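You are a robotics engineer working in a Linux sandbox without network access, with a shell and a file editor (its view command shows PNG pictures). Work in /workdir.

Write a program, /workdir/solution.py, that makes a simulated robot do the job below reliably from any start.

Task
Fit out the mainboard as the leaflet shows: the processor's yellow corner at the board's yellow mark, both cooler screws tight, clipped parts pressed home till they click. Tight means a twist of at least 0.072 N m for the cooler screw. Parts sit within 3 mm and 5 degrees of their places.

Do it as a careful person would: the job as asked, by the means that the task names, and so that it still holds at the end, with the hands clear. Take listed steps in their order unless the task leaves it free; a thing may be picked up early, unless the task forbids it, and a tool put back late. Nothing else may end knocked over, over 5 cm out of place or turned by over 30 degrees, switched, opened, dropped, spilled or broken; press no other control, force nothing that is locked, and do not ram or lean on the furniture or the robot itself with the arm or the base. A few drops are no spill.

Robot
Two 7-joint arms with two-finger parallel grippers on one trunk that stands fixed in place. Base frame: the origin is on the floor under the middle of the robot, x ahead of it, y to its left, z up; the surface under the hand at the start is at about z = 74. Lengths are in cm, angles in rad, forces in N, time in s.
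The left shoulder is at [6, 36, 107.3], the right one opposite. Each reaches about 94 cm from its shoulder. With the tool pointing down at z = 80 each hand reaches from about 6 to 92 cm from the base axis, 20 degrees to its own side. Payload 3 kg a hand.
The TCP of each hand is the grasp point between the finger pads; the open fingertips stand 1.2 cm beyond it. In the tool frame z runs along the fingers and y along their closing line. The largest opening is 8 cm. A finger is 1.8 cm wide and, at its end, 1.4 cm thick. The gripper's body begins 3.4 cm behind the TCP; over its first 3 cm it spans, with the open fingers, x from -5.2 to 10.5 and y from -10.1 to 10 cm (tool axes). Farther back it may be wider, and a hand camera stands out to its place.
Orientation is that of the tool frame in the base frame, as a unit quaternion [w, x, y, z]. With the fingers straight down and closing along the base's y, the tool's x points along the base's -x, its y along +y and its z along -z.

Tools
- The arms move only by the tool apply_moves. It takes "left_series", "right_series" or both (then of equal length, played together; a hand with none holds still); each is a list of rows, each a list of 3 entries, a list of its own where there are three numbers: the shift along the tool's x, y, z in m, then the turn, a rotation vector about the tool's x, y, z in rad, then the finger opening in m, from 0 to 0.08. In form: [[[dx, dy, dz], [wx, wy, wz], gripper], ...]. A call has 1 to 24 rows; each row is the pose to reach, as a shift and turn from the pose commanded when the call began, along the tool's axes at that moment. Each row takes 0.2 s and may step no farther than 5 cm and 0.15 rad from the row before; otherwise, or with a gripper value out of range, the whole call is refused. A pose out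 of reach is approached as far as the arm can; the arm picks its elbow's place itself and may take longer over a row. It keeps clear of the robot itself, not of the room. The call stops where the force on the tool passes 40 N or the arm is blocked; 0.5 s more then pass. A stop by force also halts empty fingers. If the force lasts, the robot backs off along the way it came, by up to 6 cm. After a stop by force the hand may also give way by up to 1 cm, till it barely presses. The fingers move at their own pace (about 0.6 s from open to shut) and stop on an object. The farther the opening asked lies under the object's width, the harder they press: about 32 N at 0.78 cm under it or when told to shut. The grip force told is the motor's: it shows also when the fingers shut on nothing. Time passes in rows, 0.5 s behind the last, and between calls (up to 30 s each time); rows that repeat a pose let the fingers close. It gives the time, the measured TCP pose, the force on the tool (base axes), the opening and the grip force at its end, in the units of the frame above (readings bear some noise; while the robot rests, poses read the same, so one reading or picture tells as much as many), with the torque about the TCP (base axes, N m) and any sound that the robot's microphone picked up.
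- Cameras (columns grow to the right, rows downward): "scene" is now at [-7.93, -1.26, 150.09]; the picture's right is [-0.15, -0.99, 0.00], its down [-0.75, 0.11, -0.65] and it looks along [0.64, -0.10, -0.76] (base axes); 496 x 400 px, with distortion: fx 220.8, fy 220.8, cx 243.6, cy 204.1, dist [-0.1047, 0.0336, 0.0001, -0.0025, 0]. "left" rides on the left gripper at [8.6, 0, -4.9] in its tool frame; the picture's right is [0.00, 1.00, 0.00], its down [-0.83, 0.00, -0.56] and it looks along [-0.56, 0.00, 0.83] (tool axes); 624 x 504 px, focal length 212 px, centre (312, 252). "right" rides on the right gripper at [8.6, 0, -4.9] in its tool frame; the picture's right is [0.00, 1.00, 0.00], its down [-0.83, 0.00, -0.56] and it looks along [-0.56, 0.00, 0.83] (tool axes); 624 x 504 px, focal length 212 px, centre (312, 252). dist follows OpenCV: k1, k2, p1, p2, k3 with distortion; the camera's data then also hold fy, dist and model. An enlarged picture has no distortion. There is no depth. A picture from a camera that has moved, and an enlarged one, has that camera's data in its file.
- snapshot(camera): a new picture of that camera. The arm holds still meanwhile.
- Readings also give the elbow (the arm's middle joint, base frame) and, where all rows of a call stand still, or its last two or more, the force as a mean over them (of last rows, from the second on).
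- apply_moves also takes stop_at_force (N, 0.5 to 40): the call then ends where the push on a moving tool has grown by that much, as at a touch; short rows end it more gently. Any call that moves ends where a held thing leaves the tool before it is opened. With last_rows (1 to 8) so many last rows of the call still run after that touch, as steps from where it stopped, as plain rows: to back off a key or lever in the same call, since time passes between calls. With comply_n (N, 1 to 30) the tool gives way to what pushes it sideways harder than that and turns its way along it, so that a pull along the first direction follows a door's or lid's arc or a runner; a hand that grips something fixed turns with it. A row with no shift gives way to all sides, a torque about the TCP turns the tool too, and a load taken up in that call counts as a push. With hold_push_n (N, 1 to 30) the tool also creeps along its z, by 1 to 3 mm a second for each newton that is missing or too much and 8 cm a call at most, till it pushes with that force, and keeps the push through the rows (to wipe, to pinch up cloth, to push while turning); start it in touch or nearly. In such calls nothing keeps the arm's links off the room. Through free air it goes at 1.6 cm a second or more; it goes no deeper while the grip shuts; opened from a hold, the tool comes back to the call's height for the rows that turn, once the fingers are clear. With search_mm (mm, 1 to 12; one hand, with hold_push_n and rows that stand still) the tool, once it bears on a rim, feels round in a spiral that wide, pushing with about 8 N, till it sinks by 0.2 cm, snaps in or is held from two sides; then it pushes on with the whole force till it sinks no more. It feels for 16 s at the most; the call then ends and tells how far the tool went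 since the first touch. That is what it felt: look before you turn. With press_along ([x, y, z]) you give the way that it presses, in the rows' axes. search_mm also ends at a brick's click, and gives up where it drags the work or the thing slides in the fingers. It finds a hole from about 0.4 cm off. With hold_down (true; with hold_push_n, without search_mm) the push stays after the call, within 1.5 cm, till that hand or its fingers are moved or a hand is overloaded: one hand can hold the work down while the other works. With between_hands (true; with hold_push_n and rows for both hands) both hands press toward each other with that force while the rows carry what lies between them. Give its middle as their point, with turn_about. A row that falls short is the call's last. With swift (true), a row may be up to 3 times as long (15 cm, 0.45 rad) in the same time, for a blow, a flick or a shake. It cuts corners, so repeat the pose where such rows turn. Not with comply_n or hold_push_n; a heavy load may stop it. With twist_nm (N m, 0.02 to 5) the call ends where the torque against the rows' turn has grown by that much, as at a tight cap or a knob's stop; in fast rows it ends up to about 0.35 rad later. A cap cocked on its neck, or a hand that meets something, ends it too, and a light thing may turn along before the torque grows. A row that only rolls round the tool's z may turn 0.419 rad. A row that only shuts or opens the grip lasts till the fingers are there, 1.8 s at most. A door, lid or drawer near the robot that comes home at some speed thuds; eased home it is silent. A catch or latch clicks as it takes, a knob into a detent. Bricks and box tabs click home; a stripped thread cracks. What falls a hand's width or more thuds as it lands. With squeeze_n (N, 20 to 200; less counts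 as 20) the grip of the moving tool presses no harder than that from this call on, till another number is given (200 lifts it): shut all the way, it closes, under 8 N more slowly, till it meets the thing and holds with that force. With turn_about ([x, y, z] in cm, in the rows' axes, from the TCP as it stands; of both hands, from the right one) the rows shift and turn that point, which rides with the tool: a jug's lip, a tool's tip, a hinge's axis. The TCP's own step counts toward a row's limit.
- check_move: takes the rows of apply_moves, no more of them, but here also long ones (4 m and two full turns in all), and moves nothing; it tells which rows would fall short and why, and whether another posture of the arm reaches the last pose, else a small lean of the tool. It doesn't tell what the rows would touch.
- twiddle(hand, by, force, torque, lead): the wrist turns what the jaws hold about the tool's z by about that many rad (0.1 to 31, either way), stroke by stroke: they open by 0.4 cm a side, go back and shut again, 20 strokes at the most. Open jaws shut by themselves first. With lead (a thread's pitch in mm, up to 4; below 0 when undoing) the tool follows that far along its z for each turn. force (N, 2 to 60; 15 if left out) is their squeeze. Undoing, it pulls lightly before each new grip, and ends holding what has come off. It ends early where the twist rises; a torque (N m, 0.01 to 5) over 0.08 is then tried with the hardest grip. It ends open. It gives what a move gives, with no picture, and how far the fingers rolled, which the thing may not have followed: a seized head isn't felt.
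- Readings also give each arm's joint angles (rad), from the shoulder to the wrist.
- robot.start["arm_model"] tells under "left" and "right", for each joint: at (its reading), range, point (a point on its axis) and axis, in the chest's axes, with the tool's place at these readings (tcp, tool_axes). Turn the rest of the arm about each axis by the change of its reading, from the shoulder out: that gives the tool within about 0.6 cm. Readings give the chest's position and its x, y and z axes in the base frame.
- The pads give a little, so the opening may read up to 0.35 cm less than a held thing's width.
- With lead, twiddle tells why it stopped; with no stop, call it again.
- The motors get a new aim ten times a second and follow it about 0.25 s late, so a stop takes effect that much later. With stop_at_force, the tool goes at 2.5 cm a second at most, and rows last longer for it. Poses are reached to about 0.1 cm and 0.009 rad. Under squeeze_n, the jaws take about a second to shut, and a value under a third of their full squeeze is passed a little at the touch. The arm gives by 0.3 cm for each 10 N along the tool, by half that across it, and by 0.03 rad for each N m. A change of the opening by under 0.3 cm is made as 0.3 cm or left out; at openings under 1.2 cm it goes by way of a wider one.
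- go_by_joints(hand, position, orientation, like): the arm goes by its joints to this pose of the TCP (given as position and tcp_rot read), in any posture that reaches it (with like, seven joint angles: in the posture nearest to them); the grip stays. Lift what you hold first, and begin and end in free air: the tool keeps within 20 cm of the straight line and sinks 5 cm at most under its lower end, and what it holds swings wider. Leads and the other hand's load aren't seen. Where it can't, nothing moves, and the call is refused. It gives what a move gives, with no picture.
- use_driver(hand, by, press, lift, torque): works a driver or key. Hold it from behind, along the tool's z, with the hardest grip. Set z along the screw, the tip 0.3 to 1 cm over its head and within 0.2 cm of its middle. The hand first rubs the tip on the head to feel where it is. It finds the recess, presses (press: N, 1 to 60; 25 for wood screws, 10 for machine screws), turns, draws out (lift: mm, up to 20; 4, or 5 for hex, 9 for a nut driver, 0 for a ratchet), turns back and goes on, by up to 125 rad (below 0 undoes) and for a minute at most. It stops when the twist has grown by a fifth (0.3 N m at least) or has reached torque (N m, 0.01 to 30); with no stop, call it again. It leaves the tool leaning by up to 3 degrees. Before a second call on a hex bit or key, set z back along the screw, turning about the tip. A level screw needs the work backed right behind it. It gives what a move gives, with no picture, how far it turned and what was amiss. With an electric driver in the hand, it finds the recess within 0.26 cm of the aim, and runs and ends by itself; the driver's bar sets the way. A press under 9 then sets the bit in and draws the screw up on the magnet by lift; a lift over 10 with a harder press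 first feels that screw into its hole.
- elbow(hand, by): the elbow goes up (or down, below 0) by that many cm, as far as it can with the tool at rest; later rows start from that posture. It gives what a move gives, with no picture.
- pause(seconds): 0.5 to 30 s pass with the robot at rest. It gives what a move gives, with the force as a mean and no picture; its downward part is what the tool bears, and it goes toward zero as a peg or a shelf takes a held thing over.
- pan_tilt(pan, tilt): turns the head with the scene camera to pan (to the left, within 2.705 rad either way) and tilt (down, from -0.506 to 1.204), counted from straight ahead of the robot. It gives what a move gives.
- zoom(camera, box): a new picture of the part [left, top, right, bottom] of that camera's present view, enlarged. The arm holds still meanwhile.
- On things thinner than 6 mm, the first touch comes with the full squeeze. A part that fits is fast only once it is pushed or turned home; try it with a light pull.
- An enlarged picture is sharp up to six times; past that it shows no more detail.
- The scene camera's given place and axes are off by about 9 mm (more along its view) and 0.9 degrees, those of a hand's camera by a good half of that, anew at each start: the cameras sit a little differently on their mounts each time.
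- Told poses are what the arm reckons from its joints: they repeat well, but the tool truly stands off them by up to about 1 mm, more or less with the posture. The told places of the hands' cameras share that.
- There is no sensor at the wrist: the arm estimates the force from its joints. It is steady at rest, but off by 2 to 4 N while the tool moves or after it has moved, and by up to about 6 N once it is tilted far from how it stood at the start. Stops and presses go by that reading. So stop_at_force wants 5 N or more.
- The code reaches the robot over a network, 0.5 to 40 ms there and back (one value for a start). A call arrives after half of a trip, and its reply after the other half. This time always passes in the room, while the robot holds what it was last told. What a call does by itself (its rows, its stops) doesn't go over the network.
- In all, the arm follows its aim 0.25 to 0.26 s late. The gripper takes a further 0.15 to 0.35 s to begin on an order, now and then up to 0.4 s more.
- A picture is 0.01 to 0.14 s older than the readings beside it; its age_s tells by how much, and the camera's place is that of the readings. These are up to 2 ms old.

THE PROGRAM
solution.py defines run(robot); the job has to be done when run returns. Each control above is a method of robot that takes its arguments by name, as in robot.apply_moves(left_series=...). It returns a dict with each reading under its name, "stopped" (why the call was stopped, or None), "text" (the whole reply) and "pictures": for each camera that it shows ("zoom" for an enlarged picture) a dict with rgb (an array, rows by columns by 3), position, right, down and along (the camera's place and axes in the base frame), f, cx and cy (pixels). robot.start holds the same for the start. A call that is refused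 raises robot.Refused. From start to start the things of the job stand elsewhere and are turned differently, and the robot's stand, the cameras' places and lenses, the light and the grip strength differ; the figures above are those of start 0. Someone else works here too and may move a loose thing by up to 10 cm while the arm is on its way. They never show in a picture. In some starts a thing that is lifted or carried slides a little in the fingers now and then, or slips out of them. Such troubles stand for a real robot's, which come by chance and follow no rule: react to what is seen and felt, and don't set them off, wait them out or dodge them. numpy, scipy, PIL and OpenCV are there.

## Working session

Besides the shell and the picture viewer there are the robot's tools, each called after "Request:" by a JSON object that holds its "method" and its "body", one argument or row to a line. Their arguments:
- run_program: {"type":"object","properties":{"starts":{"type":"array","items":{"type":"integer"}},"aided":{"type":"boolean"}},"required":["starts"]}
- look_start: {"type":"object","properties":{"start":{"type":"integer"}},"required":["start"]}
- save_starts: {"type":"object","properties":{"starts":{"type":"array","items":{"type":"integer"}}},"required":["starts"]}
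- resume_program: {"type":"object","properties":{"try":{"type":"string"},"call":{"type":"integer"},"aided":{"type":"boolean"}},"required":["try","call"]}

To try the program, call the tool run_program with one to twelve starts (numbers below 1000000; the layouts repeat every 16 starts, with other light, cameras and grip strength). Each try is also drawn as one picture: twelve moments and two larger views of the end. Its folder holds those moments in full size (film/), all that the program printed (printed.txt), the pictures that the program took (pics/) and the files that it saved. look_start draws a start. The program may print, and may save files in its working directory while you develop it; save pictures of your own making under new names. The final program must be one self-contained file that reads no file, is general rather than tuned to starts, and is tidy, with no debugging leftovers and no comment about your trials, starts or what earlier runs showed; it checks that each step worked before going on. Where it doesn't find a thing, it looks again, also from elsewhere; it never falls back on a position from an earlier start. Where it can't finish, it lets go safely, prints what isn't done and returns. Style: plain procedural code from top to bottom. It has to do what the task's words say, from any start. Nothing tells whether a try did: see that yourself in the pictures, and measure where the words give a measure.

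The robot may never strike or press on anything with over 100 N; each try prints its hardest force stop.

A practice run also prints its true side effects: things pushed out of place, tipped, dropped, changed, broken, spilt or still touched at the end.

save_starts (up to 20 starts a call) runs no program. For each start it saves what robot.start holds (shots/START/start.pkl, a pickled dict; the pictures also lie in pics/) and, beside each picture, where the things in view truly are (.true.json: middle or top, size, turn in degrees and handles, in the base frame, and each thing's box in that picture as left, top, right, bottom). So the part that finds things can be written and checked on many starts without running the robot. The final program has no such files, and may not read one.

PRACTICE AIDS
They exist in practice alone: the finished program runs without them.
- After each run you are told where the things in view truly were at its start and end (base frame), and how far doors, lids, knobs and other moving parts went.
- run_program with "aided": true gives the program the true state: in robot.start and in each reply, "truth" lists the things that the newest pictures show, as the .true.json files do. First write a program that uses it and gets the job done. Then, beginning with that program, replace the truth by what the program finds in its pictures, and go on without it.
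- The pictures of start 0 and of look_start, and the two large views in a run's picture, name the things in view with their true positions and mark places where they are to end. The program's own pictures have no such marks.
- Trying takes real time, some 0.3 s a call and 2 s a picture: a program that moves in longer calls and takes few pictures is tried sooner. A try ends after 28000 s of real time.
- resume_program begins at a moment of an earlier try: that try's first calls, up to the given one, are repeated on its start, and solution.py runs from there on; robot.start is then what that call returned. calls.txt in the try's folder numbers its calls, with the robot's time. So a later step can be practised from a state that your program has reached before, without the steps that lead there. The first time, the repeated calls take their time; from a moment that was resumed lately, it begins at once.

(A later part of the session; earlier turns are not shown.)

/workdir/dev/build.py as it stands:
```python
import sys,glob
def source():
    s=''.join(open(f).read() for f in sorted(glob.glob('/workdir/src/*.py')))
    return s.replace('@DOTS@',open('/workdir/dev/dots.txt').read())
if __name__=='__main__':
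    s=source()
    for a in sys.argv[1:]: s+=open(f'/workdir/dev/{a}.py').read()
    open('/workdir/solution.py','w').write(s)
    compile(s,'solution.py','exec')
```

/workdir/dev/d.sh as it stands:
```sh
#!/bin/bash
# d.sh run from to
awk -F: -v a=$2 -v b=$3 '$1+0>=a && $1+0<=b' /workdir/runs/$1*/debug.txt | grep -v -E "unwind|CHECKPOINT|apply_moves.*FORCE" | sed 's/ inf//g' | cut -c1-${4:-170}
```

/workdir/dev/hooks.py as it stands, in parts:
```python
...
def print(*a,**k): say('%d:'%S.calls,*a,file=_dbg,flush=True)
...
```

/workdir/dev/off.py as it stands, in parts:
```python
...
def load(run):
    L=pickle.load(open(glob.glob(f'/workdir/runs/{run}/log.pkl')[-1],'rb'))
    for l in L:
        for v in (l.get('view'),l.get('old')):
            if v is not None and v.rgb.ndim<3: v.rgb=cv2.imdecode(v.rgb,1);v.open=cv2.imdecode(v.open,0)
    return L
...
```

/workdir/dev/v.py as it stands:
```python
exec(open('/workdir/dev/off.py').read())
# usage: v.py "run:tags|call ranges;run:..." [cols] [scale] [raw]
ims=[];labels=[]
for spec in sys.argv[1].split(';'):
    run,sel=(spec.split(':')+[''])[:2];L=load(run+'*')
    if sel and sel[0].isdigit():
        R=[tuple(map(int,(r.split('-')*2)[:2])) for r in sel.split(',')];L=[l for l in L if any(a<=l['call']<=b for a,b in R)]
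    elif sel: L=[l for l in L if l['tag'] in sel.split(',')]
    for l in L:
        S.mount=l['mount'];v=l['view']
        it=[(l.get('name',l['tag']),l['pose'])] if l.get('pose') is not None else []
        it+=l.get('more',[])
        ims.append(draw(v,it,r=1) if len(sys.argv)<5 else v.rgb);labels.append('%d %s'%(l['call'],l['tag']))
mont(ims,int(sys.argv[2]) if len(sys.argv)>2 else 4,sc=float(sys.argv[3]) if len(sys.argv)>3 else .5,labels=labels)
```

Request:
{"method": "run_program", "body": {
  "starts": [241,243,244,245,246,247,250,251,252,254],
  "aided": true
}}

```text
start 241: the program ran to its end; ended at 2626 s after 1637 calls; force stops 0; side effects: none; picture: runs/043_start241/film.png
truly, at the start (base frame, cm): bare mainboard middle [58.8, -0.1, 76.1], turned 86.0 degrees; processor middle [47.0, 18.7, 75.7], turned -103.0 degrees; socket frame middle [51.2, 41.6, 74.4], turned -92.0 degrees; processor cooler middle [69.2, 34.4, 75.8], turned -98.0 degrees; tall regulator heat sink middle [54.9, 51.5, 75.1], turned -6.0 degrees; low regulator heat sink middle [53.5, 28.8, 74.7], turned -72.0 degrees; chipset heat sink middle [66.8, 45.5, 74.6], turned -90.0 degrees; drive heat sink middle [45.3, 29.3, 74.5], turned -134.0 degrees; cooler fan middle [78.4, 21.5, 74.7], turned -105.0 degrees; memory stick middle [46.8, -24.0, 76.3], turned -180.0 degrees; memory stick middle [51.2, -24.0, 76.3], turned -180.0 degrees; video card middle [71.6, -22.3, 75.5], turned -142.0 degrees; network card middle [57.2, -24.5, 77.6], turned -90.0 degrees; processor rest middle [47.0, 18.7, 74.7], turned -103.0 degrees; screw block middle [60.3, 19.5, 74.7], turned 0.0 degrees; card holder middle [57.2, -25.0, 75.4], turned -90.0 degrees
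truly, at the end (base frame, cm): bare mainboard middle [58.8, -0.1, 76.1], turned 86.0 degrees; processor middle [54.8, -1.3, 76.1], turned 176.0 degrees; socket frame middle [54.7, -1.2, 76.0], turned 176.0 degrees; processor cooler middle [54.8, -1.3, 78.1], turned 86.0 degrees; tall regulator heat sink middle [53.9, -8.4, 76.9], turned -94.0 degrees; low regulator heat sink middle [50.0, -0.9, 76.5], turned -93.0 degrees; chipset heat sink middle [66.1, 7.5, 76.4], turned 86.0 degrees; drive heat sink middle [60.0, -3.8, 76.3], turned 86.0 degrees; cooler screw middle [54.4, -5.9, 76.6], turned -49.0 degrees; cooler fan middle [54.8, -1.3, 80.1], turned -94.0 degrees; memory stick middle [56.4, 6.7, 77.6], turned 86.0 degrees; memory stick middle [56.6, 9.1, 77.6], turned 86.0 degrees; video card middle [64.1, -1.9, 79.2], turned 86.0 degrees; network card middle [73.3, 10.0, 74.4], turned 91.0 degrees; electric cross screwdriver middle [78.0, -45.3, 89.9], turned -89.0 degrees; way bar (green end pushed in: it drives in; red: o middle [77.6, -45.3, 84.8], slid to 0.5 (shut -0.5, open 0.5)
truly, parts that move: way bar (green end pushed in: it drives in; red: o slides from -5 (shut) to 5 (open) mm: 5 at the start, 5 to 5 on the way, 5 at the end; electric cross screwdriver shaft turns from 0 (shut) to 360 (open) degrees: -0 at the start, -4649.4 to -0 on the way, -4649.4 at the end
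processor OK 73 0 ['247 the processor is not to be seen', '304 the processor is no longer where it was']
drive sink OK 553 0 ['579  drive sink has slipped out of the fingers']
memory 2 OK 1018 1 ['1116 he memory 2 has slipped out of the fingers']
network card FAILED 1233 1 ['1291 ngers did not get hold of the network card', '1315 ngers did not get hold of the network card', '1349 ngers did not get hold of the network card']
1637 done 13

start 243: the program ran to its end; ended at 1193 s after 617 calls; force stops 0; side effects: none; picture: runs/043_start243/film.png
truly, at the start (base frame, cm): bare mainboard middle [51.9, -14.4, 76.1], turned 1.0 degrees; processor middle [42.2, 8.2, 75.7], turned -100.0 degrees; socket frame middle [52.7, 17.6, 74.4], turned -77.0 degrees; processor cooler middle [72.5, 8.0, 75.8], turned -72.0 degrees; tall regulator heat sink middle [47.9, 36.4, 75.1], turned 63.0 degrees; low regulator heat sink middle [66.7, 22.9, 74.7], turned -32.0 degrees; chipset heat sink middle [39.9, 21.2, 74.6], turned 83.0 degrees; drive heat sink middle [72.7, -15.4, 74.5], turned -84.0 degrees; cooler screw middle [61.1, 11.5, 74.4], turned 6.0 degrees; cooler screw middle [44.4, 1.4, 74.4], turned -96.0 degrees; cooler fan middle [89.4, 14.9, 74.7], turned -86.0 degrees; memory stick middle [42.2, -45.3, 76.3], turned -166.0 degrees; memory stick middle [46.5, -44.2, 76.3], turned -166.0 degrees; video card middle [66.9, -34.7, 75.4], turned -37.0 degrees; network card middle [52.4, -43.2, 77.6], turned -76.0 degrees; cross screwdriver middle [74.0, -49.9, 84.1], turned -85.0 degrees
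truly, at the end (base frame, cm): bare mainboard middle [51.9, -14.4, 76.1], turned 1.0 degrees; socket frame middle [50.5, -10.4, 76.0], turned 91.0 degrees; processor cooler middle [50.5, -10.5, 78.1], turned -179.0 degrees; tall regulator heat sink middle [43.3, -10.1, 76.9], turned 1.0 degrees; low regulator heat sink middle [50.4, -5.7, 76.5], turned 1.0 degrees; chipset heat sink middle [60.0, -21.2, 76.4], turned 1.0 degrees; drive heat sink middle [48.3, -15.9, 76.3], turned -179.0 degrees; cooler screw middle [61.1, 11.5, 74.4], turned 6.0 degrees; cooler screw middle [52.3, 0.4, 74.4], turned 112.0 degrees; cooler fan middle [89.4, 14.9, 74.7], turned -86.0 degrees; memory stick middle [42.2, -45.3, 76.3], turned -166.0 degrees; memory stick middle [46.5, -44.2, 76.3], turned -166.0 degrees; video card middle [66.9, -34.7, 75.4], turned -37.0 degrees; network card middle [52.4, -43.2, 77.6], turned -76.0 degrees; electric cross screwdriver middle [74.7, -58.2, 89.9], turned -85.0 degrees; cross screwdriver middle [74.0, -49.9, 84.1], turned -85.0 degrees
screw 1 FAILED 362 0 ['393 the screw 1 is no longer where it was', '455 the fingers met something', '467 the fingers met something']
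617 done 7

start 244: the program ran to its end; ended at 3796 s after 2275 calls; force stops 1, the hardest at 40 N; side effects: mb video on the floor; mb network on the floor; picture: runs/043_start244/film.png
truly, at the start (base frame, cm): bare mainboard middle [47.3, -16.4, 76.1], turned -89.0 degrees; processor middle [44.7, 3.3, 75.7], turned -87.0 degrees; socket frame middle [42.3, 14.6, 74.4], turned -63.0 degrees; processor cooler middle [71.6, 11.5, 75.8], turned 102.0 degrees; tall regulator heat sink middle [62.0, 22.9, 75.1], turned -126.0 degrees; low regulator heat sink middle [64.5, -11.7, 74.7], turned -1.0 degrees; chipset heat sink middle [53.1, 14.6, 74.6], turned -95.0 degrees; drive heat sink middle [53.2, 25.6, 74.5], turned 32.0 degrees; cooler screw middle [61.3, -2.7, 74.4], turned 108.0 degrees; cooler fan middle [76.1, 22.7, 74.7], turned 14.0 degrees; memory stick middle [41.1, -46.6, 76.3], turned -160.0 degrees; memory stick middle [45.2, -45.1, 76.3], turned -160.0 degrees; video card middle [67.6, -22.4, 75.1], turned 88.0 degrees; network card middle [51.0, -43.5, 77.6], turned -70.0 degrees; card holder middle [51.2, -43.9, 75.4], turned -70.0 degrees; screw block middle [55.3, 4.5, 74.7], turned 0.0 degrees
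truly, at the end (base frame, cm): bare mainboard middle [47.3, -16.4, 76.1], turned -89.0 degrees; processor middle [51.3, -14.9, 76.1], turned -89.0 degrees; socket frame middle [51.2, -14.9, 76.0], turned -89.0 degrees; processor cooler middle [51.3, -14.9, 78.1], turned 91.0 degrees; tall regulator heat sink middle [51.5, -7.7, 76.9], turned 91.0 degrees; low regulator heat sink middle [56.0, -14.8, 76.5], turned 91.0 degrees; chipset heat sink middle [40.6, -24.5, 76.4], turned -89.0 degrees; drive heat sink middle [45.8, -12.8, 76.3], turned -89.0 degrees; cooler screw middle [51.3, -19.6, 76.6], turned 143.0 degrees; cooler fan middle [51.3, -14.9, 80.1], turned -179.0 degrees; memory stick middle [50.2, -22.9, 77.6], turned -89.0 degrees; memory stick middle [50.2, -25.3, 77.6], turned -89.0 degrees; video card middle [23.7, -16.2, 3.8], turned -178.0 degrees; electric cross screwdriver middle [72.2, -58.2, 89.9], turned -106.0 degrees; way bar (green end pushed in: it drives in; red: o middle [71.8, -58.1, 84.8], slid to 0.5 (shut -0.5, open 0.5); card holder middle [51.0, -44.0, 75.4], turned -70.0 degrees
truly, parts that move: way bar (green end pushed in: it drives in; red: o slides from -5 (shut) to 5 (open) mm: 5 at the start, 5 to 5 on the way, 5 at the end
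network card FAILED 731 1 ['869 the network card is not to be seen', '1003 ngers did not get hold of the network card', '1118 the network card is not to be seen']
video card FAILED 1586 1 ['1754 the video card is not to be seen', '1846 the video card is not to be seen', '1939 the video card is no longer where it was']
2275 done 12

start 245: the program ran to its end; ended at 3069 s after 2026 calls; force stops 0; side effects: none; picture: runs/043_start245/film.png
truly, at the start (base frame, cm): bare mainboard middle [55.7, -10.1, 76.1], turned 4.0 degrees; processor middle [44.9, 7.0, 75.7], turned -81.0 degrees; socket frame middle [45.0, 21.2, 74.4], turned -138.0 degrees; processor cooler middle [73.7, 11.1, 75.8], turned -107.0 degrees; tall regulator heat sink middle [54.3, 20.3, 75.1], turned -86.0 degrees; low regulator heat sink middle [76.9, -4.8, 74.7], turned 18.0 degrees; chipset heat sink middle [56.4, 39.6, 74.6], turned -96.0 degrees; drive heat sink middle [72.6, 33.7, 74.5], turned 76.0 degrees; cooler screw middle [53.9, 6.5, 75.5], turned -71.0 degrees; cooler screw middle [56.3, 16.2, 74.4], turned 82.0 degrees; cooler fan middle [56.7, 30.2, 74.7], turned -37.0 degrees; memory stick middle [47.8, -34.6, 76.3], turned 165.0 degrees; memory stick middle [52.1, -35.7, 76.3], turned 165.0 degrees; video card middle [61.1, -42.9, 77.0], turned 76.0 degrees; network card middle [57.7, -37.7, 77.6], turned -105.0 degrees; card holder middle [57.6, -38.2, 75.4], turned -105.0 degrees
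truly, at the end (base frame, cm): bare mainboard middle [55.7, -10.5, 76.1], turned 6.0 degrees; processor middle [53.9, -6.7, 76.1], turned 5.0 degrees; socket frame middle [53.9, -6.1, 76.2], turned 96.0 degrees; processor cooler middle [53.9, -6.5, 78.2], turned -174.0 degrees; tall regulator heat sink middle [46.7, -6.9, 76.9], turned 6.0 degrees; low regulator heat sink middle [53.4, -1.9, 76.5], turned 6.0 degrees; chipset heat sink middle [64.3, -16.4, 76.4], turned 6.0 degrees; drive heat sink middle [52.3, -12.2, 76.3], turned -174.0 degrees; cooler screw middle [49.2, -7.1, 76.7], turned 121.0 degrees; cooler fan middle [53.9, -6.4, 80.1], turned 6.0 degrees; memory stick middle [62.0, -7.0, 77.6], turned 6.0 degrees; memory stick middle [57.1, -23.2, 74.3], turned 128.0 degrees; video card middle [54.8, -15.9, 79.2], turned 6.0 degrees; network card middle [54.1, -26.0, 75.1], turned 43.0 degrees; card holder middle [57.6, -38.3, 75.4], turned -104.0 degrees; electric cross screwdriver middle [81.4, -51.2, 89.9], turned -103.0 degrees
truly, parts that move: way bar (green end pushed in: it drives in; red: o slides from -5 (shut) to 5 (open) mm: 5 at the start, 5 to 5 on the way, 5 at the end
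cooler OK 294 0 ['413 the cooler does not go into its seat', '541 the cooler does not go into its seat']
memory 2 FAILED 949 1 ['1005 e fingers did not get hold of the memory 2', '1032 e fingers did not get hold of the memory 2', '1075 e fingers did not get hold of the memory 2']
network card FAILED 1269 1 ['1394 the network card is not to be seen', '1503 the network card is not to be seen', '1596 the network card is not to be seen']
2026 done 12

start 246: the program ran to its end; ended at 2555 s after 1628 calls; force stops 0; side effects: mb screws was pushed out of place; picture: runs/043_start246/film.png
truly, at the start (base frame, cm): bare mainboard middle [51.4, -10.5, 76.1], turned -94.0 degrees; processor middle [48.6, 18.3, 75.7], turned -83.0 degrees; socket frame middle [32.2, 23.2, 74.4], turned 77.0 degrees; processor cooler middle [72.0, 20.0, 75.8], turned -75.0 degrees; tall regulator heat sink middle [62.9, 10.1, 75.1], turned 61.0 degrees; low regulator heat sink middle [46.6, 25.9, 74.7], turned -44.0 degrees; chipset heat sink middle [38.6, 10.5, 74.6], turned 8.0 degrees; drive heat sink middle [57.0, 26.0, 74.5], turned 141.0 degrees; cooler screw middle [58.1, 15.4, 74.4], turned -132.0 degrees; cooler fan middle [47.3, 36.2, 74.7], turned -27.0 degrees; memory stick middle [41.4, -39.5, 76.3], turned -177.0 degrees; memory stick middle [45.8, -39.3, 76.3], turned -177.0 degrees; video card middle [56.6, -48.5, 75.7], turned -20.0 degrees; network card middle [51.8, -39.5, 77.6], turned -87.0 degrees; screw block middle [50.3, 9.5, 74.7], turned 0.0 degrees; processor rest middle [48.6, 18.3, 74.7], turned -83.0 degrees
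truly, at the end (base frame, cm): bare mainboard middle [51.3, -10.2, 76.1], turned -94.0 degrees; processor middle [55.4, -9.0, 76.1], turned -94.0 degrees; socket frame middle [55.4, -9.1, 76.0], turned -4.0 degrees; processor cooler middle [55.4, -9.1, 78.1], turned -94.0 degrees; tall regulator heat sink middle [56.3, -1.9, 76.9], turned 86.0 degrees; low regulator heat sink middle [60.2, -9.3, 76.5], turned -94.0 degrees; chipset heat sink middle [44.0, -17.7, 76.4], turned 86.0 degrees; drive heat sink middle [50.2, -6.5, 76.3], turned 86.0 degrees; cooler screw middle [55.1, -13.7, 76.6], turned 126.0 degrees; cooler fan middle [55.4, -9.1, 80.1], turned -4.0 degrees; memory stick middle [54.6, -24.8, 74.3], turned 117.0 degrees; memory stick middle [53.5, -19.3, 77.6], turned -94.0 degrees; video card middle [46.1, -8.3, 79.2], turned -94.0 degrees; network card middle [42.3, -4.1, 78.8], turned -94.0 degrees; electric cross screwdriver middle [70.9, -50.6, 89.9], turned -96.0 degrees; way bar (green end pushed in: it drives in; red: o middle [70.4, -50.6, 84.8], slid to 0.5 (shut -0.5, open 0.5)
truly, parts that move: way bar (green end pushed in: it drives in; red: o slides from -5 (shut) to 5 (open) mm: 5 at the start, 5 to 5 on the way, 5 at the end; electric cross screwdriver shaft turns from 0 (shut) to 360 (open) degrees: 0 at the start, -4605.4 to 0 on the way, -4605.4 at the end
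memory 1 FAILED 620 1 ['677 e fingers did not get hold of the memory 1', '698 e fingers did not get hold of the memory 1', '747 e fingers did not get hold of the memory 1']
network card OK 961 1 ['1034 the fingers met something', '1103 the fingers met something']
video card OK 1188 1 ['1499 the video card does not click home']
1628 done 13

start 247: the program ran to its end; ended at 1501 s after 974 calls; force stops 0; side effects: none; picture: runs/043_start247/film.png
truly, at the start (base frame, cm): bare mainboard middle [42.1, -12.3, 76.1], turned 177.0 degrees; processor middle [35.8, 4.7, 75.7], turned -94.0 degrees; socket frame middle [35.7, 13.5, 74.4], turned -88.0 degrees; processor cooler middle [70.2, 17.0, 75.8], turned -8.0 degrees; tall regulator heat sink middle [47.7, 31.8, 75.1], turned -64.0 degrees; low regulator heat sink middle [66.5, -21.0, 74.7], turned 59.0 degrees; chipset heat sink middle [41.3, 23.4, 74.6], turned -62.0 degrees; drive heat sink middle [61.6, -2.8, 74.5], turned 133.0 degrees; cooler screw middle [57.2, 11.3, 74.4], turned 92.0 degrees; cooler screw middle [49.6, 13.8, 74.4], turned -48.0 degrees; cooler fan middle [67.8, 28.1, 74.7], turned -128.0 degrees; memory stick middle [35.0, -43.8, 76.3], turned -179.0 degrees; memory stick middle [39.4, -43.7, 76.3], turned -179.0 degrees; video card middle [60.7, -34.6, 75.5], turned 52.0 degrees; network card middle [45.4, -44.2, 77.6], turned -89.0 degrees; cross screwdriver middle [67.2, -53.5, 84.1], turned -82.0 degrees
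truly, at the end (base frame, cm): bare mainboard middle [42.1, -12.3, 76.1], turned 177.0 degrees; socket frame middle [43.3, -16.4, 76.0], turned 177.0 degrees; processor cooler middle [43.2, -16.4, 78.1], turned -3.0 degrees; tall regulator heat sink middle [50.4, -17.2, 76.9], turned -3.0 degrees; low regulator heat sink middle [43.0, -21.2, 76.5], turned -3.0 degrees; chipset heat sink middle [34.4, -5.1, 76.4], turned 177.0 degrees; drive heat sink middle [45.7, -11.1, 76.3], turned 177.0 degrees; cooler screw middle [38.5, -16.1, 76.6], turned 55.0 degrees; cooler screw middle [47.9, -16.6, 76.6], turned -134.0 degrees; cooler fan middle [43.2, -16.4, 80.1], turned -3.0 degrees; memory stick middle [35.3, -14.8, 77.6], turned 177.0 degrees; memory stick middle [32.9, -14.6, 77.6], turned 177.0 degrees; video card middle [43.8, -7.1, 79.2], turned 177.0 degrees; network card middle [48.0, -3.2, 78.8], turned 177.0 degrees; electric cross screwdriver middle [68.3, -61.8, 89.9], turned -82.0 degrees; cross screwdriver middle [67.2, -53.5, 84.1], turned -82.0 degrees
memory 2 OK 634 1 ['721 the memory 2 is no longer where it was']
974 done 14

start 250: the program ran to its end; ended at 2286 s after 1420 calls; force stops 0; side effects: none; picture: runs/043_start250/film.png
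truly, at the start (base frame, cm): bare mainboard middle [52.6, -13.8, 76.1], turned 6.0 degrees; processor middle [41.2, 6.2, 75.7], turned -101.0 degrees; socket frame middle [42.5, 20.2, 74.4], turned -64.0 degrees; processor cooler middle [67.3, 18.9, 75.8], turned 0.0 degrees; tall regulator heat sink middle [56.9, 37.3, 75.1], turned -135.0 degrees; low regulator heat sink middle [31.4, 5.2, 74.7], turned 120.0 degrees; chipset heat sink middle [69.9, 30.1, 74.6], turned -73.0 degrees; drive heat sink middle [65.2, 4.6, 74.5], turned -104.0 degrees; cooler screw middle [52.4, 11.2, 74.4], turned 122.0 degrees; cooler fan middle [53.0, 27.0, 74.7], turned -135.0 degrees; memory stick middle [34.6, -42.4, 76.3], turned -177.0 degrees; memory stick middle [39.0, -42.2, 76.3], turned -177.0 degrees; video card middle [50.8, -48.0, 77.4], turned -179.0 degrees; network card middle [45.0, -42.2, 77.6], turned -87.0 degrees; card holder middle [45.1, -42.8, 75.4], turned -87.0 degrees; cross screwdriver middle [73.6, -50.0, 84.1], turned -101.0 degrees
truly, at the end (base frame, cm): bare mainboard middle [52.6, -13.7, 76.1], turned 6.0 degrees; processor middle [50.8, -9.9, 76.1], turned 5.0 degrees; socket frame middle [50.9, -9.9, 76.0], turned 96.0 degrees; processor cooler middle [50.8, -9.9, 78.1], turned -174.0 degrees; tall regulator heat sink middle [43.6, -10.2, 76.9], turned 6.0 degrees; low regulator heat sink middle [50.3, -5.1, 76.5], turned -174.0 degrees; chipset heat sink middle [61.2, -19.7, 76.4], turned -174.0 degrees; drive heat sink middle [49.2, -15.5, 76.3], turned -174.0 degrees; cooler screw middle [55.5, -9.4, 76.6], turned 50.0 degrees; cooler screw middle [46.1, -10.4, 76.6], turned -18.0 degrees; cooler fan middle [50.8, -9.9, 80.1], turned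 -174.0 degrees; memory stick middle [58.9, -10.3, 77.6], turned 6.0 degrees; memory stick middle [61.3, -10.1, 77.6], turned 6.0 degrees; video card middle [55.8, -20.5, 77.8], turned -31.0 degrees; network card middle [48.1, -23.6, 78.8], turned 6.0 degrees; electric cross screwdriver middle [72.0, -58.2, 89.9], turned -101.0 degrees
truly, parts that move: way bar (green end pushed in: it drives in; red: o slides from -5 (shut) to 5 (open) mm: 5 at the start, 5 to 5 on the way, 5 at the end
tall sink OK 201 0 ['220 e tall sink has slipped out of the fingers']
drive sink OK 272 0 ['292  drive sink has slipped out of the fingers']
screw 2 OK 481 0 ['538 the screw 2 has turned in the fingers', '607 the screw 2 has slipped out of the fingers']
memory 1 OK 807 1 ['872 he memory 1 has slipped out of the fingers', '942 he memory 1 cannot be seated as it is held']
video card FAILED 1218 1 ['1273 fingers did not get hold of the video card', '1291 fingers did not get hold of the video card', '1320 fingers did not get hold of the video card']
1420 done 13

start 251: the program ran to its end; ended at 1802 s after 1175 calls; force stops 0; side effects: none; picture: runs/043_start251/film.png
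truly, at the start (base frame, cm): bare mainboard middle [67.1, -3.1, 76.1], turned -175.0 degrees; processor middle [57.5, 15.6, 75.7], turned -57.0 degrees; socket frame middle [78.8, 27.7, 74.4], turned -153.0 degrees; processor cooler middle [90.8, 27.3, 75.8], turned -155.0 degrees; tall regulator heat sink middle [54.3, 25.6, 75.1], turned 36.0 degrees; low regulator heat sink middle [85.7, 35.8, 74.7], turned 162.0 degrees; chipset heat sink middle [55.8, 39.1, 74.6], turned -66.0 degrees; drive heat sink middle [69.9, 39.9, 74.5], turned 55.0 degrees; cooler screw middle [64.6, 21.4, 74.4], turned 4.0 degrees; cooler fan middle [83.9, 44.3, 74.7], turned 100.0 degrees; memory stick middle [61.5, -30.6, 76.3], turned 177.0 degrees; memory stick middle [65.9, -30.8, 76.3], turned 177.0 degrees; video card middle [72.4, -18.9, 75.1], turned 1.0 degrees; network card middle [71.8, -31.7, 77.6], turned -93.0 degrees; card holder middle [71.8, -32.2, 75.4], turned -93.0 degrees; processor rest middle [57.5, 15.6, 74.7], turned -57.0 degrees
truly, at the end (base frame, cm): bare mainboard middle [67.1, -3.0, 76.1], turned -175.0 degrees; processor middle [68.8, -6.9, 76.1], turned -175.0 degrees; socket frame middle [68.8, -6.9, 76.0], turned 95.0 degrees; processor cooler middle [68.8, -6.9, 78.1], turned -175.0 degrees; tall regulator heat sink middle [76.0, -6.7, 76.9], turned 5.0 degrees; low regulator heat sink middle [69.2, -11.7, 76.5], turned -175.0 degrees; chipset heat sink middle [58.5, 3.1, 76.4], turned 5.0 degrees; drive heat sink middle [70.6, -1.3, 76.3], turned -175.0 degrees; cooler fan middle [68.8, -6.9, 80.1], turned -85.0 degrees; memory stick middle [60.8, -6.4, 77.6], turned -175.0 degrees; memory stick middle [59.2, -10.0, 76.6], turned -175.0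 degrees; video card middle [62.6, 10.6, 76.7], turned -90.0 degrees; network card middle [71.7, 6.8, 78.8], turned -175.0 degrees; card holder middle [71.8, -32.2, 75.4], turned -93.0 degrees
truly, parts that move: way bar (green end pushed in: it drives in; red: o slides from -5 (shut) to 5 (open) mm: 5 at the start, 5 to 5 on the way, 5 at the end
low sink OK 153 0 ['170 he low sink has slipped out of the fingers']
memory 2 FAILED 670 1 ['739 the memory 2 offers no hold', '742 the memory 2 offers no hold', '779 the memory 2 offers no hold']
video card FAILED 928 1 ['952  video card has slipped out of the fingers', '1060 fingers did not get hold of the video card', '1087 fingers did not get hold of the video card']
1175 done 12

start 252: the program ran to its end; ended at 5269 s after 3464 calls; force stops 27, the hardest at 49 N; side effects: none; picture: runs/043_start252/film.png
truly, at the start (base frame, cm): bare mainboard middle [60.3, -15.0, 76.1], turned -94.0 degrees; processor middle [48.8, 9.1, 75.7], turned -61.0 degrees; socket frame middle [50.8, 20.6, 74.4], turned -131.0 degrees; processor cooler middle [69.2, 19.2, 75.8], turned 119.0 degrees; tall regulator heat sink middle [84.3, 12.6, 75.1], turned -67.0 degrees; low regulator heat sink middle [56.9, 30.6, 74.7], turned -69.0 degrees; chipset heat sink middle [48.1, 37.2, 74.6], turned -32.0 degrees; drive heat sink middle [43.6, -10.6, 74.5], turned 53.0 degrees; cooler screw middle [48.4, 0.4, 74.4], turned -54.0 degrees; cooler fan middle [78.5, 32.4, 74.7], turned 107.0 degrees; memory stick middle [46.8, -39.0, 76.3], turned 180.0 degrees; memory stick middle [51.2, -39.0, 76.3], turned 180.0 degrees; video card middle [71.1, -34.3, 75.5], turned 72.0 degrees; network card middle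 [57.1, -39.5, 77.6], turned -90.0 degrees; processor rest middle [48.8, 9.1, 74.7], turned -61.0 degrees; card holder middle [57.2, -40.0, 75.4], turned -90.0 degrees
truly, at the end (base frame, cm): bare mainboard middle [60.3, -15.0, 76.1], turned -93.0 degrees; processor middle [64.4, -13.8, 76.1], turned -93.0 degrees; socket frame middle [64.4, -13.8, 76.0], turned 177.0 degrees; processor cooler middle [64.3, -13.8, 78.1], turned 87.0 degrees; tall regulator heat sink middle [65.1, -6.6, 76.9], turned -93.0 degrees; low regulator heat sink middle [69.1, -14.1, 76.5], turned -93.0 degrees; chipset heat sink middle [53.0, -22.6, 76.4], turned -93.0 degrees; drive heat sink middle [59.1, -11.3, 76.3], turned 87.0 degrees; cooler screw middle [64.6, -9.1, 77.1], turned -104.0 degrees; cooler fan middle [64.3, -13.8, 80.1], turned -93.0 degrees; memory stick middle [62.7, -21.7, 77.6], turned -93.0 degrees; memory stick middle [62.6, -24.1, 77.6], turned -93.0 degrees; video card middle [64.0, 18.8, 75.1], turned -95.0 degrees; network card middle [55.8, -7.0, 77.0], turned -1.0 degrees; card holder middle [57.1, -40.0, 75.4], turned -90.0 degrees; electric cross screwdriver middle [86.5, -54.3, 89.9], turned 95.0 degrees
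truly, parts that move: way bar (green end pushed in: it drives in; red: o slides from -5 (shut) to 5 (open) mm: 5 at the start, -5 to 5 on the way, -5 at the end; electric cross screwdriver shaft turns from 0 (shut) to 360 (open) degrees: -0 at the start, -0 to -0 on the way, -0 at the end
screw 1 OK 361 0 ['417 screw 1 cannot be passed to the other hand']
driver FAILED 575 1 ['764 the screw 1 does not get tight', '881 the screw 1 does not get tight', '988 the screw 1 does not get tight']
network card FAILED 1473 1 ['1595 the network card is not to be seen', '1699 the network card is not to be seen', '1796 the network card is not to be seen']
video card FAILED 2207 1 ['2316 the fingers met something', '2345 the fingers met something', '2589 the video card does not click home']
3464 done 11

start 254: the program ran to its end; ended at 3082 s after 2072 calls; force stops 1, the hardest at 40 N; side effects: none; picture: runs/043_start254/film.png
truly, at the start (base frame, cm): bare mainboard middle [64.3, -2.9, 76.1], turned -88.0 degrees; processor middle [54.0, 15.0, 75.7], turned -89.0 degrees; socket frame middle [48.8, 26.8, 74.4], turned 57.0 degrees; processor cooler middle [89.9, 25.7, 75.8], turned 73.0 degrees; tall regulator heat sink middle [49.1, 46.5, 75.1], turned 150.0 degrees; low regulator heat sink middle [84.7, 43.1, 74.7], turned 9.0 degrees; chipset heat sink middle [66.8, 22.8, 74.6], turned 177.0 degrees; drive heat sink middle [64.5, 41.4, 74.5], turned 114.0 degrees; cooler screw middle [56.6, 21.0, 74.4], turned -78.0 degrees; cooler fan middle [74.6, 39.1, 74.7], turned 40.0 degrees; memory stick middle [53.1, -33.2, 76.3], turned -167.0 degrees; memory stick middle [57.3, -32.2, 76.3], turned -167.0 degrees; video card middle [70.7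, -29.5, 78.0], turned -77.0 degrees; network card middle [63.3, -31.4, 77.6], turned -77.0 degrees; card holder middle [63.5, -31.9, 75.4], turned -77.0 degrees; processor rest middle [54.0, 15.0, 74.7], turned -89.0 degrees
truly, at the end (base frame, cm): bare mainboard middle [64.1, -2.9, 76.1], turned -88.0 degrees; processor middle [68.0, -1.4, 76.1], turned -88.0 degrees; socket frame middle [68.0, -1.4, 76.0], turned 2.0 degrees; processor cooler middle [68.0, -1.4, 78.1], turned 92.0 degrees; tall regulator heat sink middle [68.1, 5.8, 76.9], turned 92.0 degrees; low regulator heat sink middle [72.8, -1.2, 76.5], turned -88.0 degrees; chipset heat sink middle [57.6, -11.2, 76.4], turned -88.0 degrees; drive heat sink middle [62.5, 0.6, 76.3], turned 92.0 degrees; cooler fan middle [68.0, -1.4, 80.1], turned -88.0 degrees; memory stick middle [67.0, -9.3, 77.8], turned 92.0 degrees; memory stick middle [67.2, -11.8, 77.6], turned -88.0 degrees; video card middle [70.6, -29.4, 77.0], turned -77.0 degrees; network card middle [61.1, -2.5, 77.4], turned 67.0 degrees; card holder middle [66.9, -31.5, 75.4], turned -77.0 degrees; electric cross screwdriver middle [89.7, -48.0, 89.9], turned -69.0 degrees; cross screwdriver middle [86.8, -40.1, 84.1], turned -69.0 degrees
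truly, parts that move: way bar (green end pushed in: it drives in; red: o slides from -5 (shut) to 5 (open) mm: 5 at the start, 5 to 5 on the way, 5 at the end
memory 1 FAILED 572 1 ['694  has to be gripped anew to be pressed home', '786  has to be gripped anew to be pressed home', '851 e fingers did not get hold of the memory 1']
network card FAILED 1227 1 ['1372 the network card is no longer where it was', '1511 ngers did not get hold of the network card', '1607 ngers did not get hold of the network card']
video card FAILED 1861 0 ['1878 the fingers met something', '1890 the video card is no longer where it was', '1901 the video card is no longer where it was']
2072 done 11
```

```bash
cd /workdir; dev/d.sh 043_start241 73 340 150 | grep -v yellow | head -60
```

```text
73: inspect screw 2 (67.39 25.10 74.17 y0.0 t75.0) (68.71 24.59 74.17 y137.9 t75.0) 0.7 [0.894]
76: inspect processor (46.88 18.73 75.50 y-13.6 t0.0) (46.90 18.66 75.49 y-13.4 t0.0) 0.91 [0.978]
76: plan processor None 46 1.5
76: pick processor right [0.00 0.00 1.40 | 0.0 -0.0 -90.0] 3.55
86: hover processor [0.08 0.19 0.00 | 0.0 -0.0 0.1] 0.91 1.0
89: reach in [0.03 0.02 -0.00 | -0.0 -0.1 0.0]
90: shut 3.17 3.15 r f[-0.6,2.0,2.3] tq[-0.32,-0.07,0.09] w3.17 g33 | 
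93: TRUE held processor off(tool) [-0.11  0.01 -0.01] in tool [-0.15  0.01  1.17] yaw -103.0 tilt 0 belief (47.01 18.49 78.97 y-103.3 t0.0)
93: in hand processor [0.01 0.06 -0.01 | -0.1 0.2 -0.0] 0.99 3.17
93: seat costs 0.8
93: seat costs 0.8
98: TRUE held processor off(tool) [ 0.08 -0.08 -0.05] in tool [ 0.06 -0.01  1.13] yaw 86.0 tilt 0 belief (54.68 -1.23 77.73 y86.2 t0.1)
98: dots ('[0.12 -0.07 -0.00 | -0.1 -0.0 0.0]', 71)
99: TRUE held processor off(tool) [ 0.08 -0.08 -0.05] in tool [ 0.06 -0.01  1.13] yaw 86.0 tilt 0 belief (54.68 -1.23 77.73 y86.2 t0.1)
99: in hand processor [0.02 0.00 -0.01 | -0.2 -0.0 -0.5] 0.84 3.17
101: over [0.01 -0.00 0.65 | 0.0 0.2 -0.1]
102: lowered [0.01 -0.01 0.05 | 0.0 0.2 -0.1]
104: eased r f[0.2,0.9,2.1] tq[-0.06,0.05,-0.05] w3.17 g34 | 
104: seated [0.02 -0.02 0.04 | -0.1 -0.0 -0.1]
109: TRUE moved processor [54.8, -1.2, 78.6] 86.0 0 first [ 47.   18.7  75.7 -10.3   0. ]
109: after [-0.00 0.04 0.11 | 1.6 -0.3 0.1] 0.47
112: TRUE moved processor [58.6, 1.6, 83.4] 126.0 0 first [ 47.   18.7  75.7 -10.3   0. ]
112: inspect processor (54.80 -1.18 75.88 y86.3 t0.0) (54.73 -1.23 75.88 y86.4 t0.0) 0.39 [0.164]
115: TRUE moved processor [54.2, 0.7, 84.6] -164.0 20 first [ 47.   18.7  75.7 -10.3   0. ]
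115: inspect processor (54.80 -1.18 75.88 y86.3 t0.0) (54.78 -1.18 75.79 y86.7 t1.5) 0.37 [0.164]
118: TRUE moved processor [40.5, -40.0, 107.0] 90.0 1 first [ 47.   18.7  75.7 -10.3   0. ]
120: TRUE moved processor [58.7, -39.9, 106.9] 90.0 1 first [ 47.   18.7  75.7 -10.3   0. ]
122: TRUE moved processor [74.8, -39.9, 107.0] 90.0 15 first [ 47.   18.7  75.7 -10.3   0. ]
125: TRUE moved processor [48.0, -52.0, 105.0] 90.0 0 first [ 47.   18.7  75.7 -10.3   0. ]
141: TRUE moved processor [54.8, -1.0, 96.7] 114.0 1 first [ 47.   18.7  75.7 -10.3   0. ]
144: TRUE moved processor [55.1, -8.4, 95.4] -176.0 20 first [ 47.   18.7  75.7 -10.3   0. ]
148: TRUE moved processor [58.0, 5.6, 95.3] 153.0 20 first [ 47.   18.7  75.7 -10.3   0. ]
155: inspect processor (59.95 6.42 77.70 y144.8 t119.6) (59.70 6.83 77.38 y-178.2 t84.0) 0.82 [0.558]
158: inspect processor (59.95 6.42 77.70 y144.8 t119.6) (59.21 6.85 78.20 y-173.4 t83.0) 0.47 [0.314]
169: inspect processor (54.88 -1.33 76.28 y86.7 t178.9) (54.92 -1.04 75.73 y86.6 t172.7) 0.94 [0.392]
172: inspect processor (54.88 -1.33 76.28 y86.7 t178.9) (54.89 -1.35 76.26 y86.3 t178.9) 0.49 [0.259]
176: inspect processor (54.80 -1.18 75.88 y86.3 t0.0) (54.76 -1.20 75.88 y86.4 t0.0) 0.39 [0.176]
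179: inspect processor (54.80 -1.18 75.88 y86.3 t0.0) (54.64 -1.20 75.44 y85.2 t4.6) 0.42 [0.198]
182: inspect processor (54.65 -1.53 76.61 y-2.6 t173.9) (54.88 -1.08 76.39 y-3.3 t175.5) 0.9 [0.371]
185: inspect processor (54.65 -1.53 76.61 y-2.6 t173.9) (54.58 -1.02 75.60 y-3.8 t175.3) 0.83 [0.323]
188: inspect processor (54.88 -1.30 76.24 y177.0 t178.8) (54.94 -1.44 75.83 y173.1 t149.8) 0.78 [0.411]
191: inspect processor (54.88 -1.30 76.24 y177.0 t178.8) (54.64 -0.99 75.55 y175.5 t175.1) 0.8 [0.301]
219: inspect processor (54.58 -1.19 75.83 y-3.2 t1.1) (54.60 -1.22 75.86 y-3.5 t1.0) 0.41 [0.17]
222: inspect processor (54.58 -1.19 75.83 y-3.2 t1.1) (54.92 -1.10 75.46 y-3.9 t1.5) 0.7 [0.227]
226: inspect processor (54.52 -1.21 75.86 y86.8 t2.5) (54.67 -0.97 75.13 y84.5 t12.3) 0.54 [0.186]
229: inspect processor (54.52 -1.21 75.86 y86.8 t2.5) (54.59 -1.20 75.86 y86.5 t1.9) 0.33 [0.222]
232: TRUE moved processor [58.0, 1.6, 83.9] 126.0 1 first [ 47.   18.7  75.7 -10.3   0. ]
232: inspect processor (54.22 -1.13 76.81 y174.9 t158.6) (54.95 -1.06 76.05 y176.3 t179.2) 0.87 [0.38]
235: TRUE moved processor [53.6, 0.7, 85.1] -164.0 20 first [ 47.   18.7  75.7 -10.3   0. ]
235: inspect processor (54.22 -1.13 76.81 y174.9 t158.6) (54.92 -1.04 75.49 y176.9 t171.9) 0.85 [0.333]
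238: inspect processor (54.53 -1.15 75.94 y178.3 t5.2) (54.70 -0.95 75.16 y174.1 t10.7) 0.57 [0.169]
241: inspect processor (54.53 -1.15 75.94 y178.3 t5.2) (54.65 -1.21 75.47 y176.1 t2.1) 0.5 [0.197]
244: inspect processor (54.80 -1.18 75.88 y86.3 t0.0) (54.75 -1.22 75.88 y86.3 t0.0) 0.4 [0.161]
247: inspect processor (54.80 -1.18 75.88 y86.3 t0.0) (54.69 -0.94 75.09 y86.3 t10.1) 0.76 [0.186]
247: Trying again: the processor is not to be seen
251: TRUE moved processor [54.9, -1.0, 96.6] 136.0 1 first [ 47.   18.7  75.7 -10.3   0. ]
254: TRUE moved processor [58.0, -7.7, 95.4] -153.0 20 first [ 47.   18.7  75.7 -10.3   0. ]
257: TRUE moved processor [55.2, 6.4, 95.2] 176.0 20 first [ 47.   18.7  75.7 -10.3   0. ]
263: inspect processor (58.63 6.97 77.91 y-169.1 t137.0) (56.92 7.18 78.04 y171.0 t82.7) 0.78 [0.582]
266: inspect processor (58.63 6.97 77.91 y-169.1 t137.0) (58.43 9.00 77.98 y176.3 t89.3) 0.69 [0.42]
```

```bash
cd /workdir && dev/d.sh 043_start243 362 480 170 | head -50; echo; dev/d.sh 043_start245 100 145 170
```

```text
362: TRUE moved processor cooler [50.5, -10.5, 78.1] -179.0 0 first [72.5  8.  75.8 -7.2  0. ]
362: after [-0.01 0.01 -0.01 | -0.2 -0.1 0.0] 0.85
385: inspect screw 1 (44.36 0.71 74.17 y83.4 t75.0) (44.43 0.75 74.17 y84.7 t75.0) 0.83 [0.915]
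385: plan screw 1 None 19
385: pick screw 1 right [-1.13 0.00 0.07 | 0.0 -75.0 0.0] 1.25
393: TRUE moved cooler screw [52.3, 0.4, 74.4] 112.0 76 first [61.1 11.5 74.4  0.6  7.5]
393: hover screw 1 [0.01 0.23 0.06 | -0.5 -0.0 0.1] 0.06 1.5
393: Trying again: the screw 1 is no longer where it was
400: inspect screw 1 (44.43 0.75 74.17 y84.7 t75.0) (44.93 0.56 74.17 y96.0 t75.0) 0.3 [0.028]
440: inspect screw 1 (52.59 0.06 75.32 y146.3 t156.1) (52.56 0.60 75.19 y-7.4 t165.8) 0.82 [1.077]
444: inspect screw 1 (52.59 0.06 75.32 y146.3 t156.1) (51.68 0.30 74.25 y57.8 t75.2) 0.86 [0.908]
444: plan screw 1 None 0
444: plan screw 1 0.8 2
444: pick screw 1 left [-1.19 0.00 1.01 | 0.0 -39.2 0.0] 1.6314915792597389
450: hover screw 1 [-0.02 -0.00 -0.08 | 0.6 -0.0 -0.2] 0.69 2.25
454: reach in [0.09 -0.03 -1.53 | -0.2 0.1 -0.2]
455: Trying again: the fingers met something
458: inspect screw 1 (51.59 0.28 74.26 y7.4 t75.2) (51.64 0.23 74.17 y7.4 t75.0) 0.86 [0.906]
458: plan screw 1 None 2
458: pick screw 1 left [-1.07 0.00 1.44 | 0.0 -39.0 0.0] 1.7000000000000002
462: hover screw 1 [-0.01 0.01 -0.02 | 0.0 -0.0 -0.0] 0.88 2.25
466: reach in [0.04 0.01 -1.70 | 0.1 0.1 0.1]
467: Trying again: the fingers met something
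473: TRUE moved screw block [54.9, 4.3, 74.7] 0.0 0 first [55.3  4.5 74.7  0.   0. ]

101: over [-0.02 -0.02 0.59 | 0.1 -0.1 -0.0]
102: lowered [-0.01 -0.00 0.02 | 0.1 -0.1 -0.0]
104: eased r f[0.7,2.6,0.0] tq[-0.05,0.03,0.01] w3.18 g32 | 
104: seated [-0.01 0.02 0.01 | 0.1 -0.1 -0.0]
109: TRUE moved processor [54.0, -6.2, 76.1] 4.0 0 first [44.9  7.  75.7 -8.1  0. ]
109: after [-0.02 0.00 0.03 | 0.0 0.1 -0.1] 0.98
117: inspect frame (45.03 21.14 74.00 y-137.2 t0.0) (45.00 21.19 73.97 y-138.0 t0.0) 0.89 [1.543]
117: plan frame None 44 1.6
117: pick frame right [0.00 0.00 1.40 | 0.0 -0.0 -90.0] 6.58
126: hover frame [0.04 -0.03 0.00 | -0.0 -0.0 0.2] 0.93 1.0
129: reach in [-0.04 -0.00 0.03 | 0.2 0.1 -0.2]
130: shut 5.66 5.78 r f[-0.3,2.1,0.8] tq[0.0,0.03,-0.04] w5.66 g31 | 
133: TRUE held frame off(tool) [ 0.   -0.03 -0.06] in tool [ 0.04 -0.03  0.97] yaw -138.0 tilt 0 belief (44.98 21.18 77.49 y-137.6 t0.2)
133: in hand frame [-0.01 -0.03 0.01 | -0.1 -0.1 0.1] 0.93 5.66
133: seat costs 0.9
133: seat costs 0.9
137: TRUE held frame off(tool) [ 0.01  0.06 -0.06] in tool [0.03 0.03 0.98] yaw 94.0 tilt 0 belief (53.91 -6.16 77.89 y94.0 t0.3)
137: dots ('[0.05 -0.10 0.00 | -0.0 0.1 0.0]', 49)
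138: TRUE held frame off(tool) [ 0.01  0.06 -0.06] in tool [0.03 0.03 0.98] yaw 94.0 tilt 0 belief (53.91 -6.16 77.89 y94.0 t0.3)
138: in hand frame [0.03 -0.00 -0.01 | 0.1 0.2 0.0] 0.88 5.66
140: over [-0.02 0.02 1.02 | 0.3 -0.2 0.1]
141: lowered [-0.02 -0.00 0.01 | 0.3 -0.0 0.1]
143: eased r f[0.4,2.1,3.0] tq[-0.27,0.08,0.04] w5.66 g32 | 
143: seated [0.03 -0.01 -0.00 | 0.1 -0.0 0.1]
```

```bash
cd /workdir && awk -F: '$1+0>=103 && $1+0<=113' runs/043_start241/debug.txt | cut -c1-250; sed -n '103,112p' runs/043_start241/calls.txt; cat > /tmp/q.py <<'E'
exec(open('/workdir/dev/off.py').read())
L=load('043_start241')
print([(l['call'],l['view'].width) for l in L if 95<l['call']<330][:60])
E
python3 /tmp/q.py; python3 dev/v.py "043_start241:99,109,112" 4 0.6 raw; dev/d.sh 043_start241 280 345 150 | grep -v yellow
```

```text
104: eased r f[0.2,0.9,2.1] tq[-0.06,0.05,-0.05] w3.17 g34 | 
104: seated [0.02 -0.02 0.04 | -0.1 -0.0 -0.1]
109: TRUE moved processor [54.8, -1.2, 78.6] 86.0 0 first [ 47.   18.7  75.7 -10.3   0. ]
109: after [-0.00 0.04 0.11 | 1.6 -0.3 0.1] 0.47
112: TRUE moved processor [58.6, 1.6, 83.4] 126.0 0 first [ 47.   18.7  75.7 -10.3   0. ]
112: inspect processor (54.80 -1.18 75.88 y86.3 t0.0) (54.73 -1.23 75.88 y86.4 t0.0) 0.39 [0.164]
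112: yellow [0.54  0.534 0.535 0.536]
103 189.3 s apply_moves
104 190.0 s apply_moves
105 191.3 s apply_moves
106 192.2 s apply_moves
107 193.0 s apply_moves
108 194.0 s pause
109 194.0 s zoom
110 196.2 s apply_moves
111 197.3 s pause
112 197.3 s zoom
[(98, 3.17), (99, 3.17), (109, 3.64), (112, 3.64), (115, 3.64), (118, 3.64), (120, 3.64), (122, 3.64), (125, 8.01), (127, 8.01), (129, 8.01), (131, 8.01), (133, 8.01), (135, 8.01), (141, 3.64), (144, 3.64), (148, 3.64), (155, 8.01), (158, 8.01), (169, 3.64), (172, 3.64), (176, 3.64), (179, 3.64), (182, 3.64), (185, 3.64), (188, 3.64), (191, 3.64), (194, 3.64), (196, 3.64), (198, 3.64), (201, 8.01), (203, 8.01), (205, 8.01), (207, 8.01), (209, 8.01), (211, 8.01), (219, 3.64), (222, 3.64), (226, 3.64), (229, 3.64), (232, 3.64), (235, 3.64), (238, 3.64), (241, 3.64), (244, 3.64), (247, 3.64), (251, 3.64), (254, 3.64), (257, 3.64), (263, 8.01), (266, 8.01), (277, 3.64), (280, 3.64), (284, 3.64), (287, 3.64), (290, 3.64), (293, 3.64), (296, 3.64), (299, 3.64), (304, 3.64)]
280: inspect processor (54.82 -1.40 76.43 y86.4 t177.5) (54.99 -1.05 74.72 y86.3 t149.0) 0.89 [0.205]
284: inspect processor (54.80 -1.38 76.42 y176.4 t179.5) (54.95 -1.04 75.87 y176.5 t177.0) 0.97 [0.387]
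287: inspect processor (54.80 -1.38 76.42 y176.4 t179.5) (54.88 -1.36 76.34 y176.3 t179.2) 0.48 [0.246]
290: inspect processor (54.80 -1.18 75.88 y86.3 t0.0) (54.77 -1.22 75.88 y86.4 t0.0) 0.37 [0.162]
293: inspect processor (54.80 -1.18 75.88 y86.3 t0.0) (54.78 -1.20 75.83 y86.3 t1.6) 0.36 [0.178]
296: TRUE moved processor [58.7, 1.2, 83.7] 125.0 1 first [ 47.   18.7  75.7 -10.3   0. ]
296: inspect processor (54.78 -1.56 76.63 y-94.0 t178.1) (54.83 -1.68 76.68 y-93.4 t178.2) 0.85 [0.403]
299: TRUE moved processor [54.2, 0.3, 84.9] -165.0 20 first [ 47.   18.7  75.7 -10.3   0. ]
299: inspect processor (54.78 -1.56 76.63 y-94.0 t178.1) (54.64 -1.01 75.54 y-93.8 t169.0) 0.78 [0.342]
299: plan processor None 4
299: plan processor 0.8 470
299: pick processor right [0.00 -1.38 0.22 | -0.2 127.2 -127.2] 1.2400000000000002
304: TRUE moved processor [58.4, 8.9, 80.8] 86.0 0 first [ 47.   18.7  75.7 -10.3   0. ]
304: hover processor [0.93 0.00 -0.25 | -0.0 3.9 -0.0] 0.37 2.5
304: Trying again: the processor is no longer where it was
322: inspect processor (57.77 9.73 78.28 y-179.3 t81.7) (55.88 9.60 77.68 y-172.9 t82.0) 0.83 [0.573]
325: inspect processor (57.77 9.73 78.28 y-179.3 t81.7) (57.79 9.69 78.28 y-179.7 t81.3) 0.44 [0.262]
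329: inspect processor (57.36 9.74 78.67 y-178.5 t82.6) (56.36 9.56 77.68 y-179.0 t81.9) 0.74 [0.572]
332: inspect processor (57.36 9.74 78.67 y-178.5 t82.6) (57.31 9.69 78.58 y-178.6 t83.1) 0.45 [0.355]
336:     apply_moves r f[1.1,0.0,1.9] tq[0.03,-0.07,0.09] w1.90 g0 | heard: thud|stopped in row 8 (right hand): the held thing left the tool; the comm
336: TRAVEL short 40.38441767122861 22.192570067397345 stopped in row 8 (right hand): the held thing left the tool; the commanded pose is now the meas
340: TRUE moved processor [55.1, -37.2, 74.2] 90.0 180 first [ 47.   18.7  75.7 -10.3   0. ]
340: TRUE moved memory stick [46.8, -24.0, 76.3] 180.0 1 first [ 46.8 -24.   76.3 -18.    0.1]
340: TRUE moved memory stick [51.2, -24.0, 76.3] 180.0 1 first [ 46.8 -24.   76.3 -18.    0.1]
340: inspect processor (54.80 -1.18 75.88 y86.3 t0.0) (54.77 -1.20 75.88 y86.3 t0.0) 0.38 [0.173]
343: inspect processor (54.80 -1.18 75.88 y86.3 t0.0) (54.65 -1.27 75.60 y85.0 t1.8) 0.49 [0.205]
```

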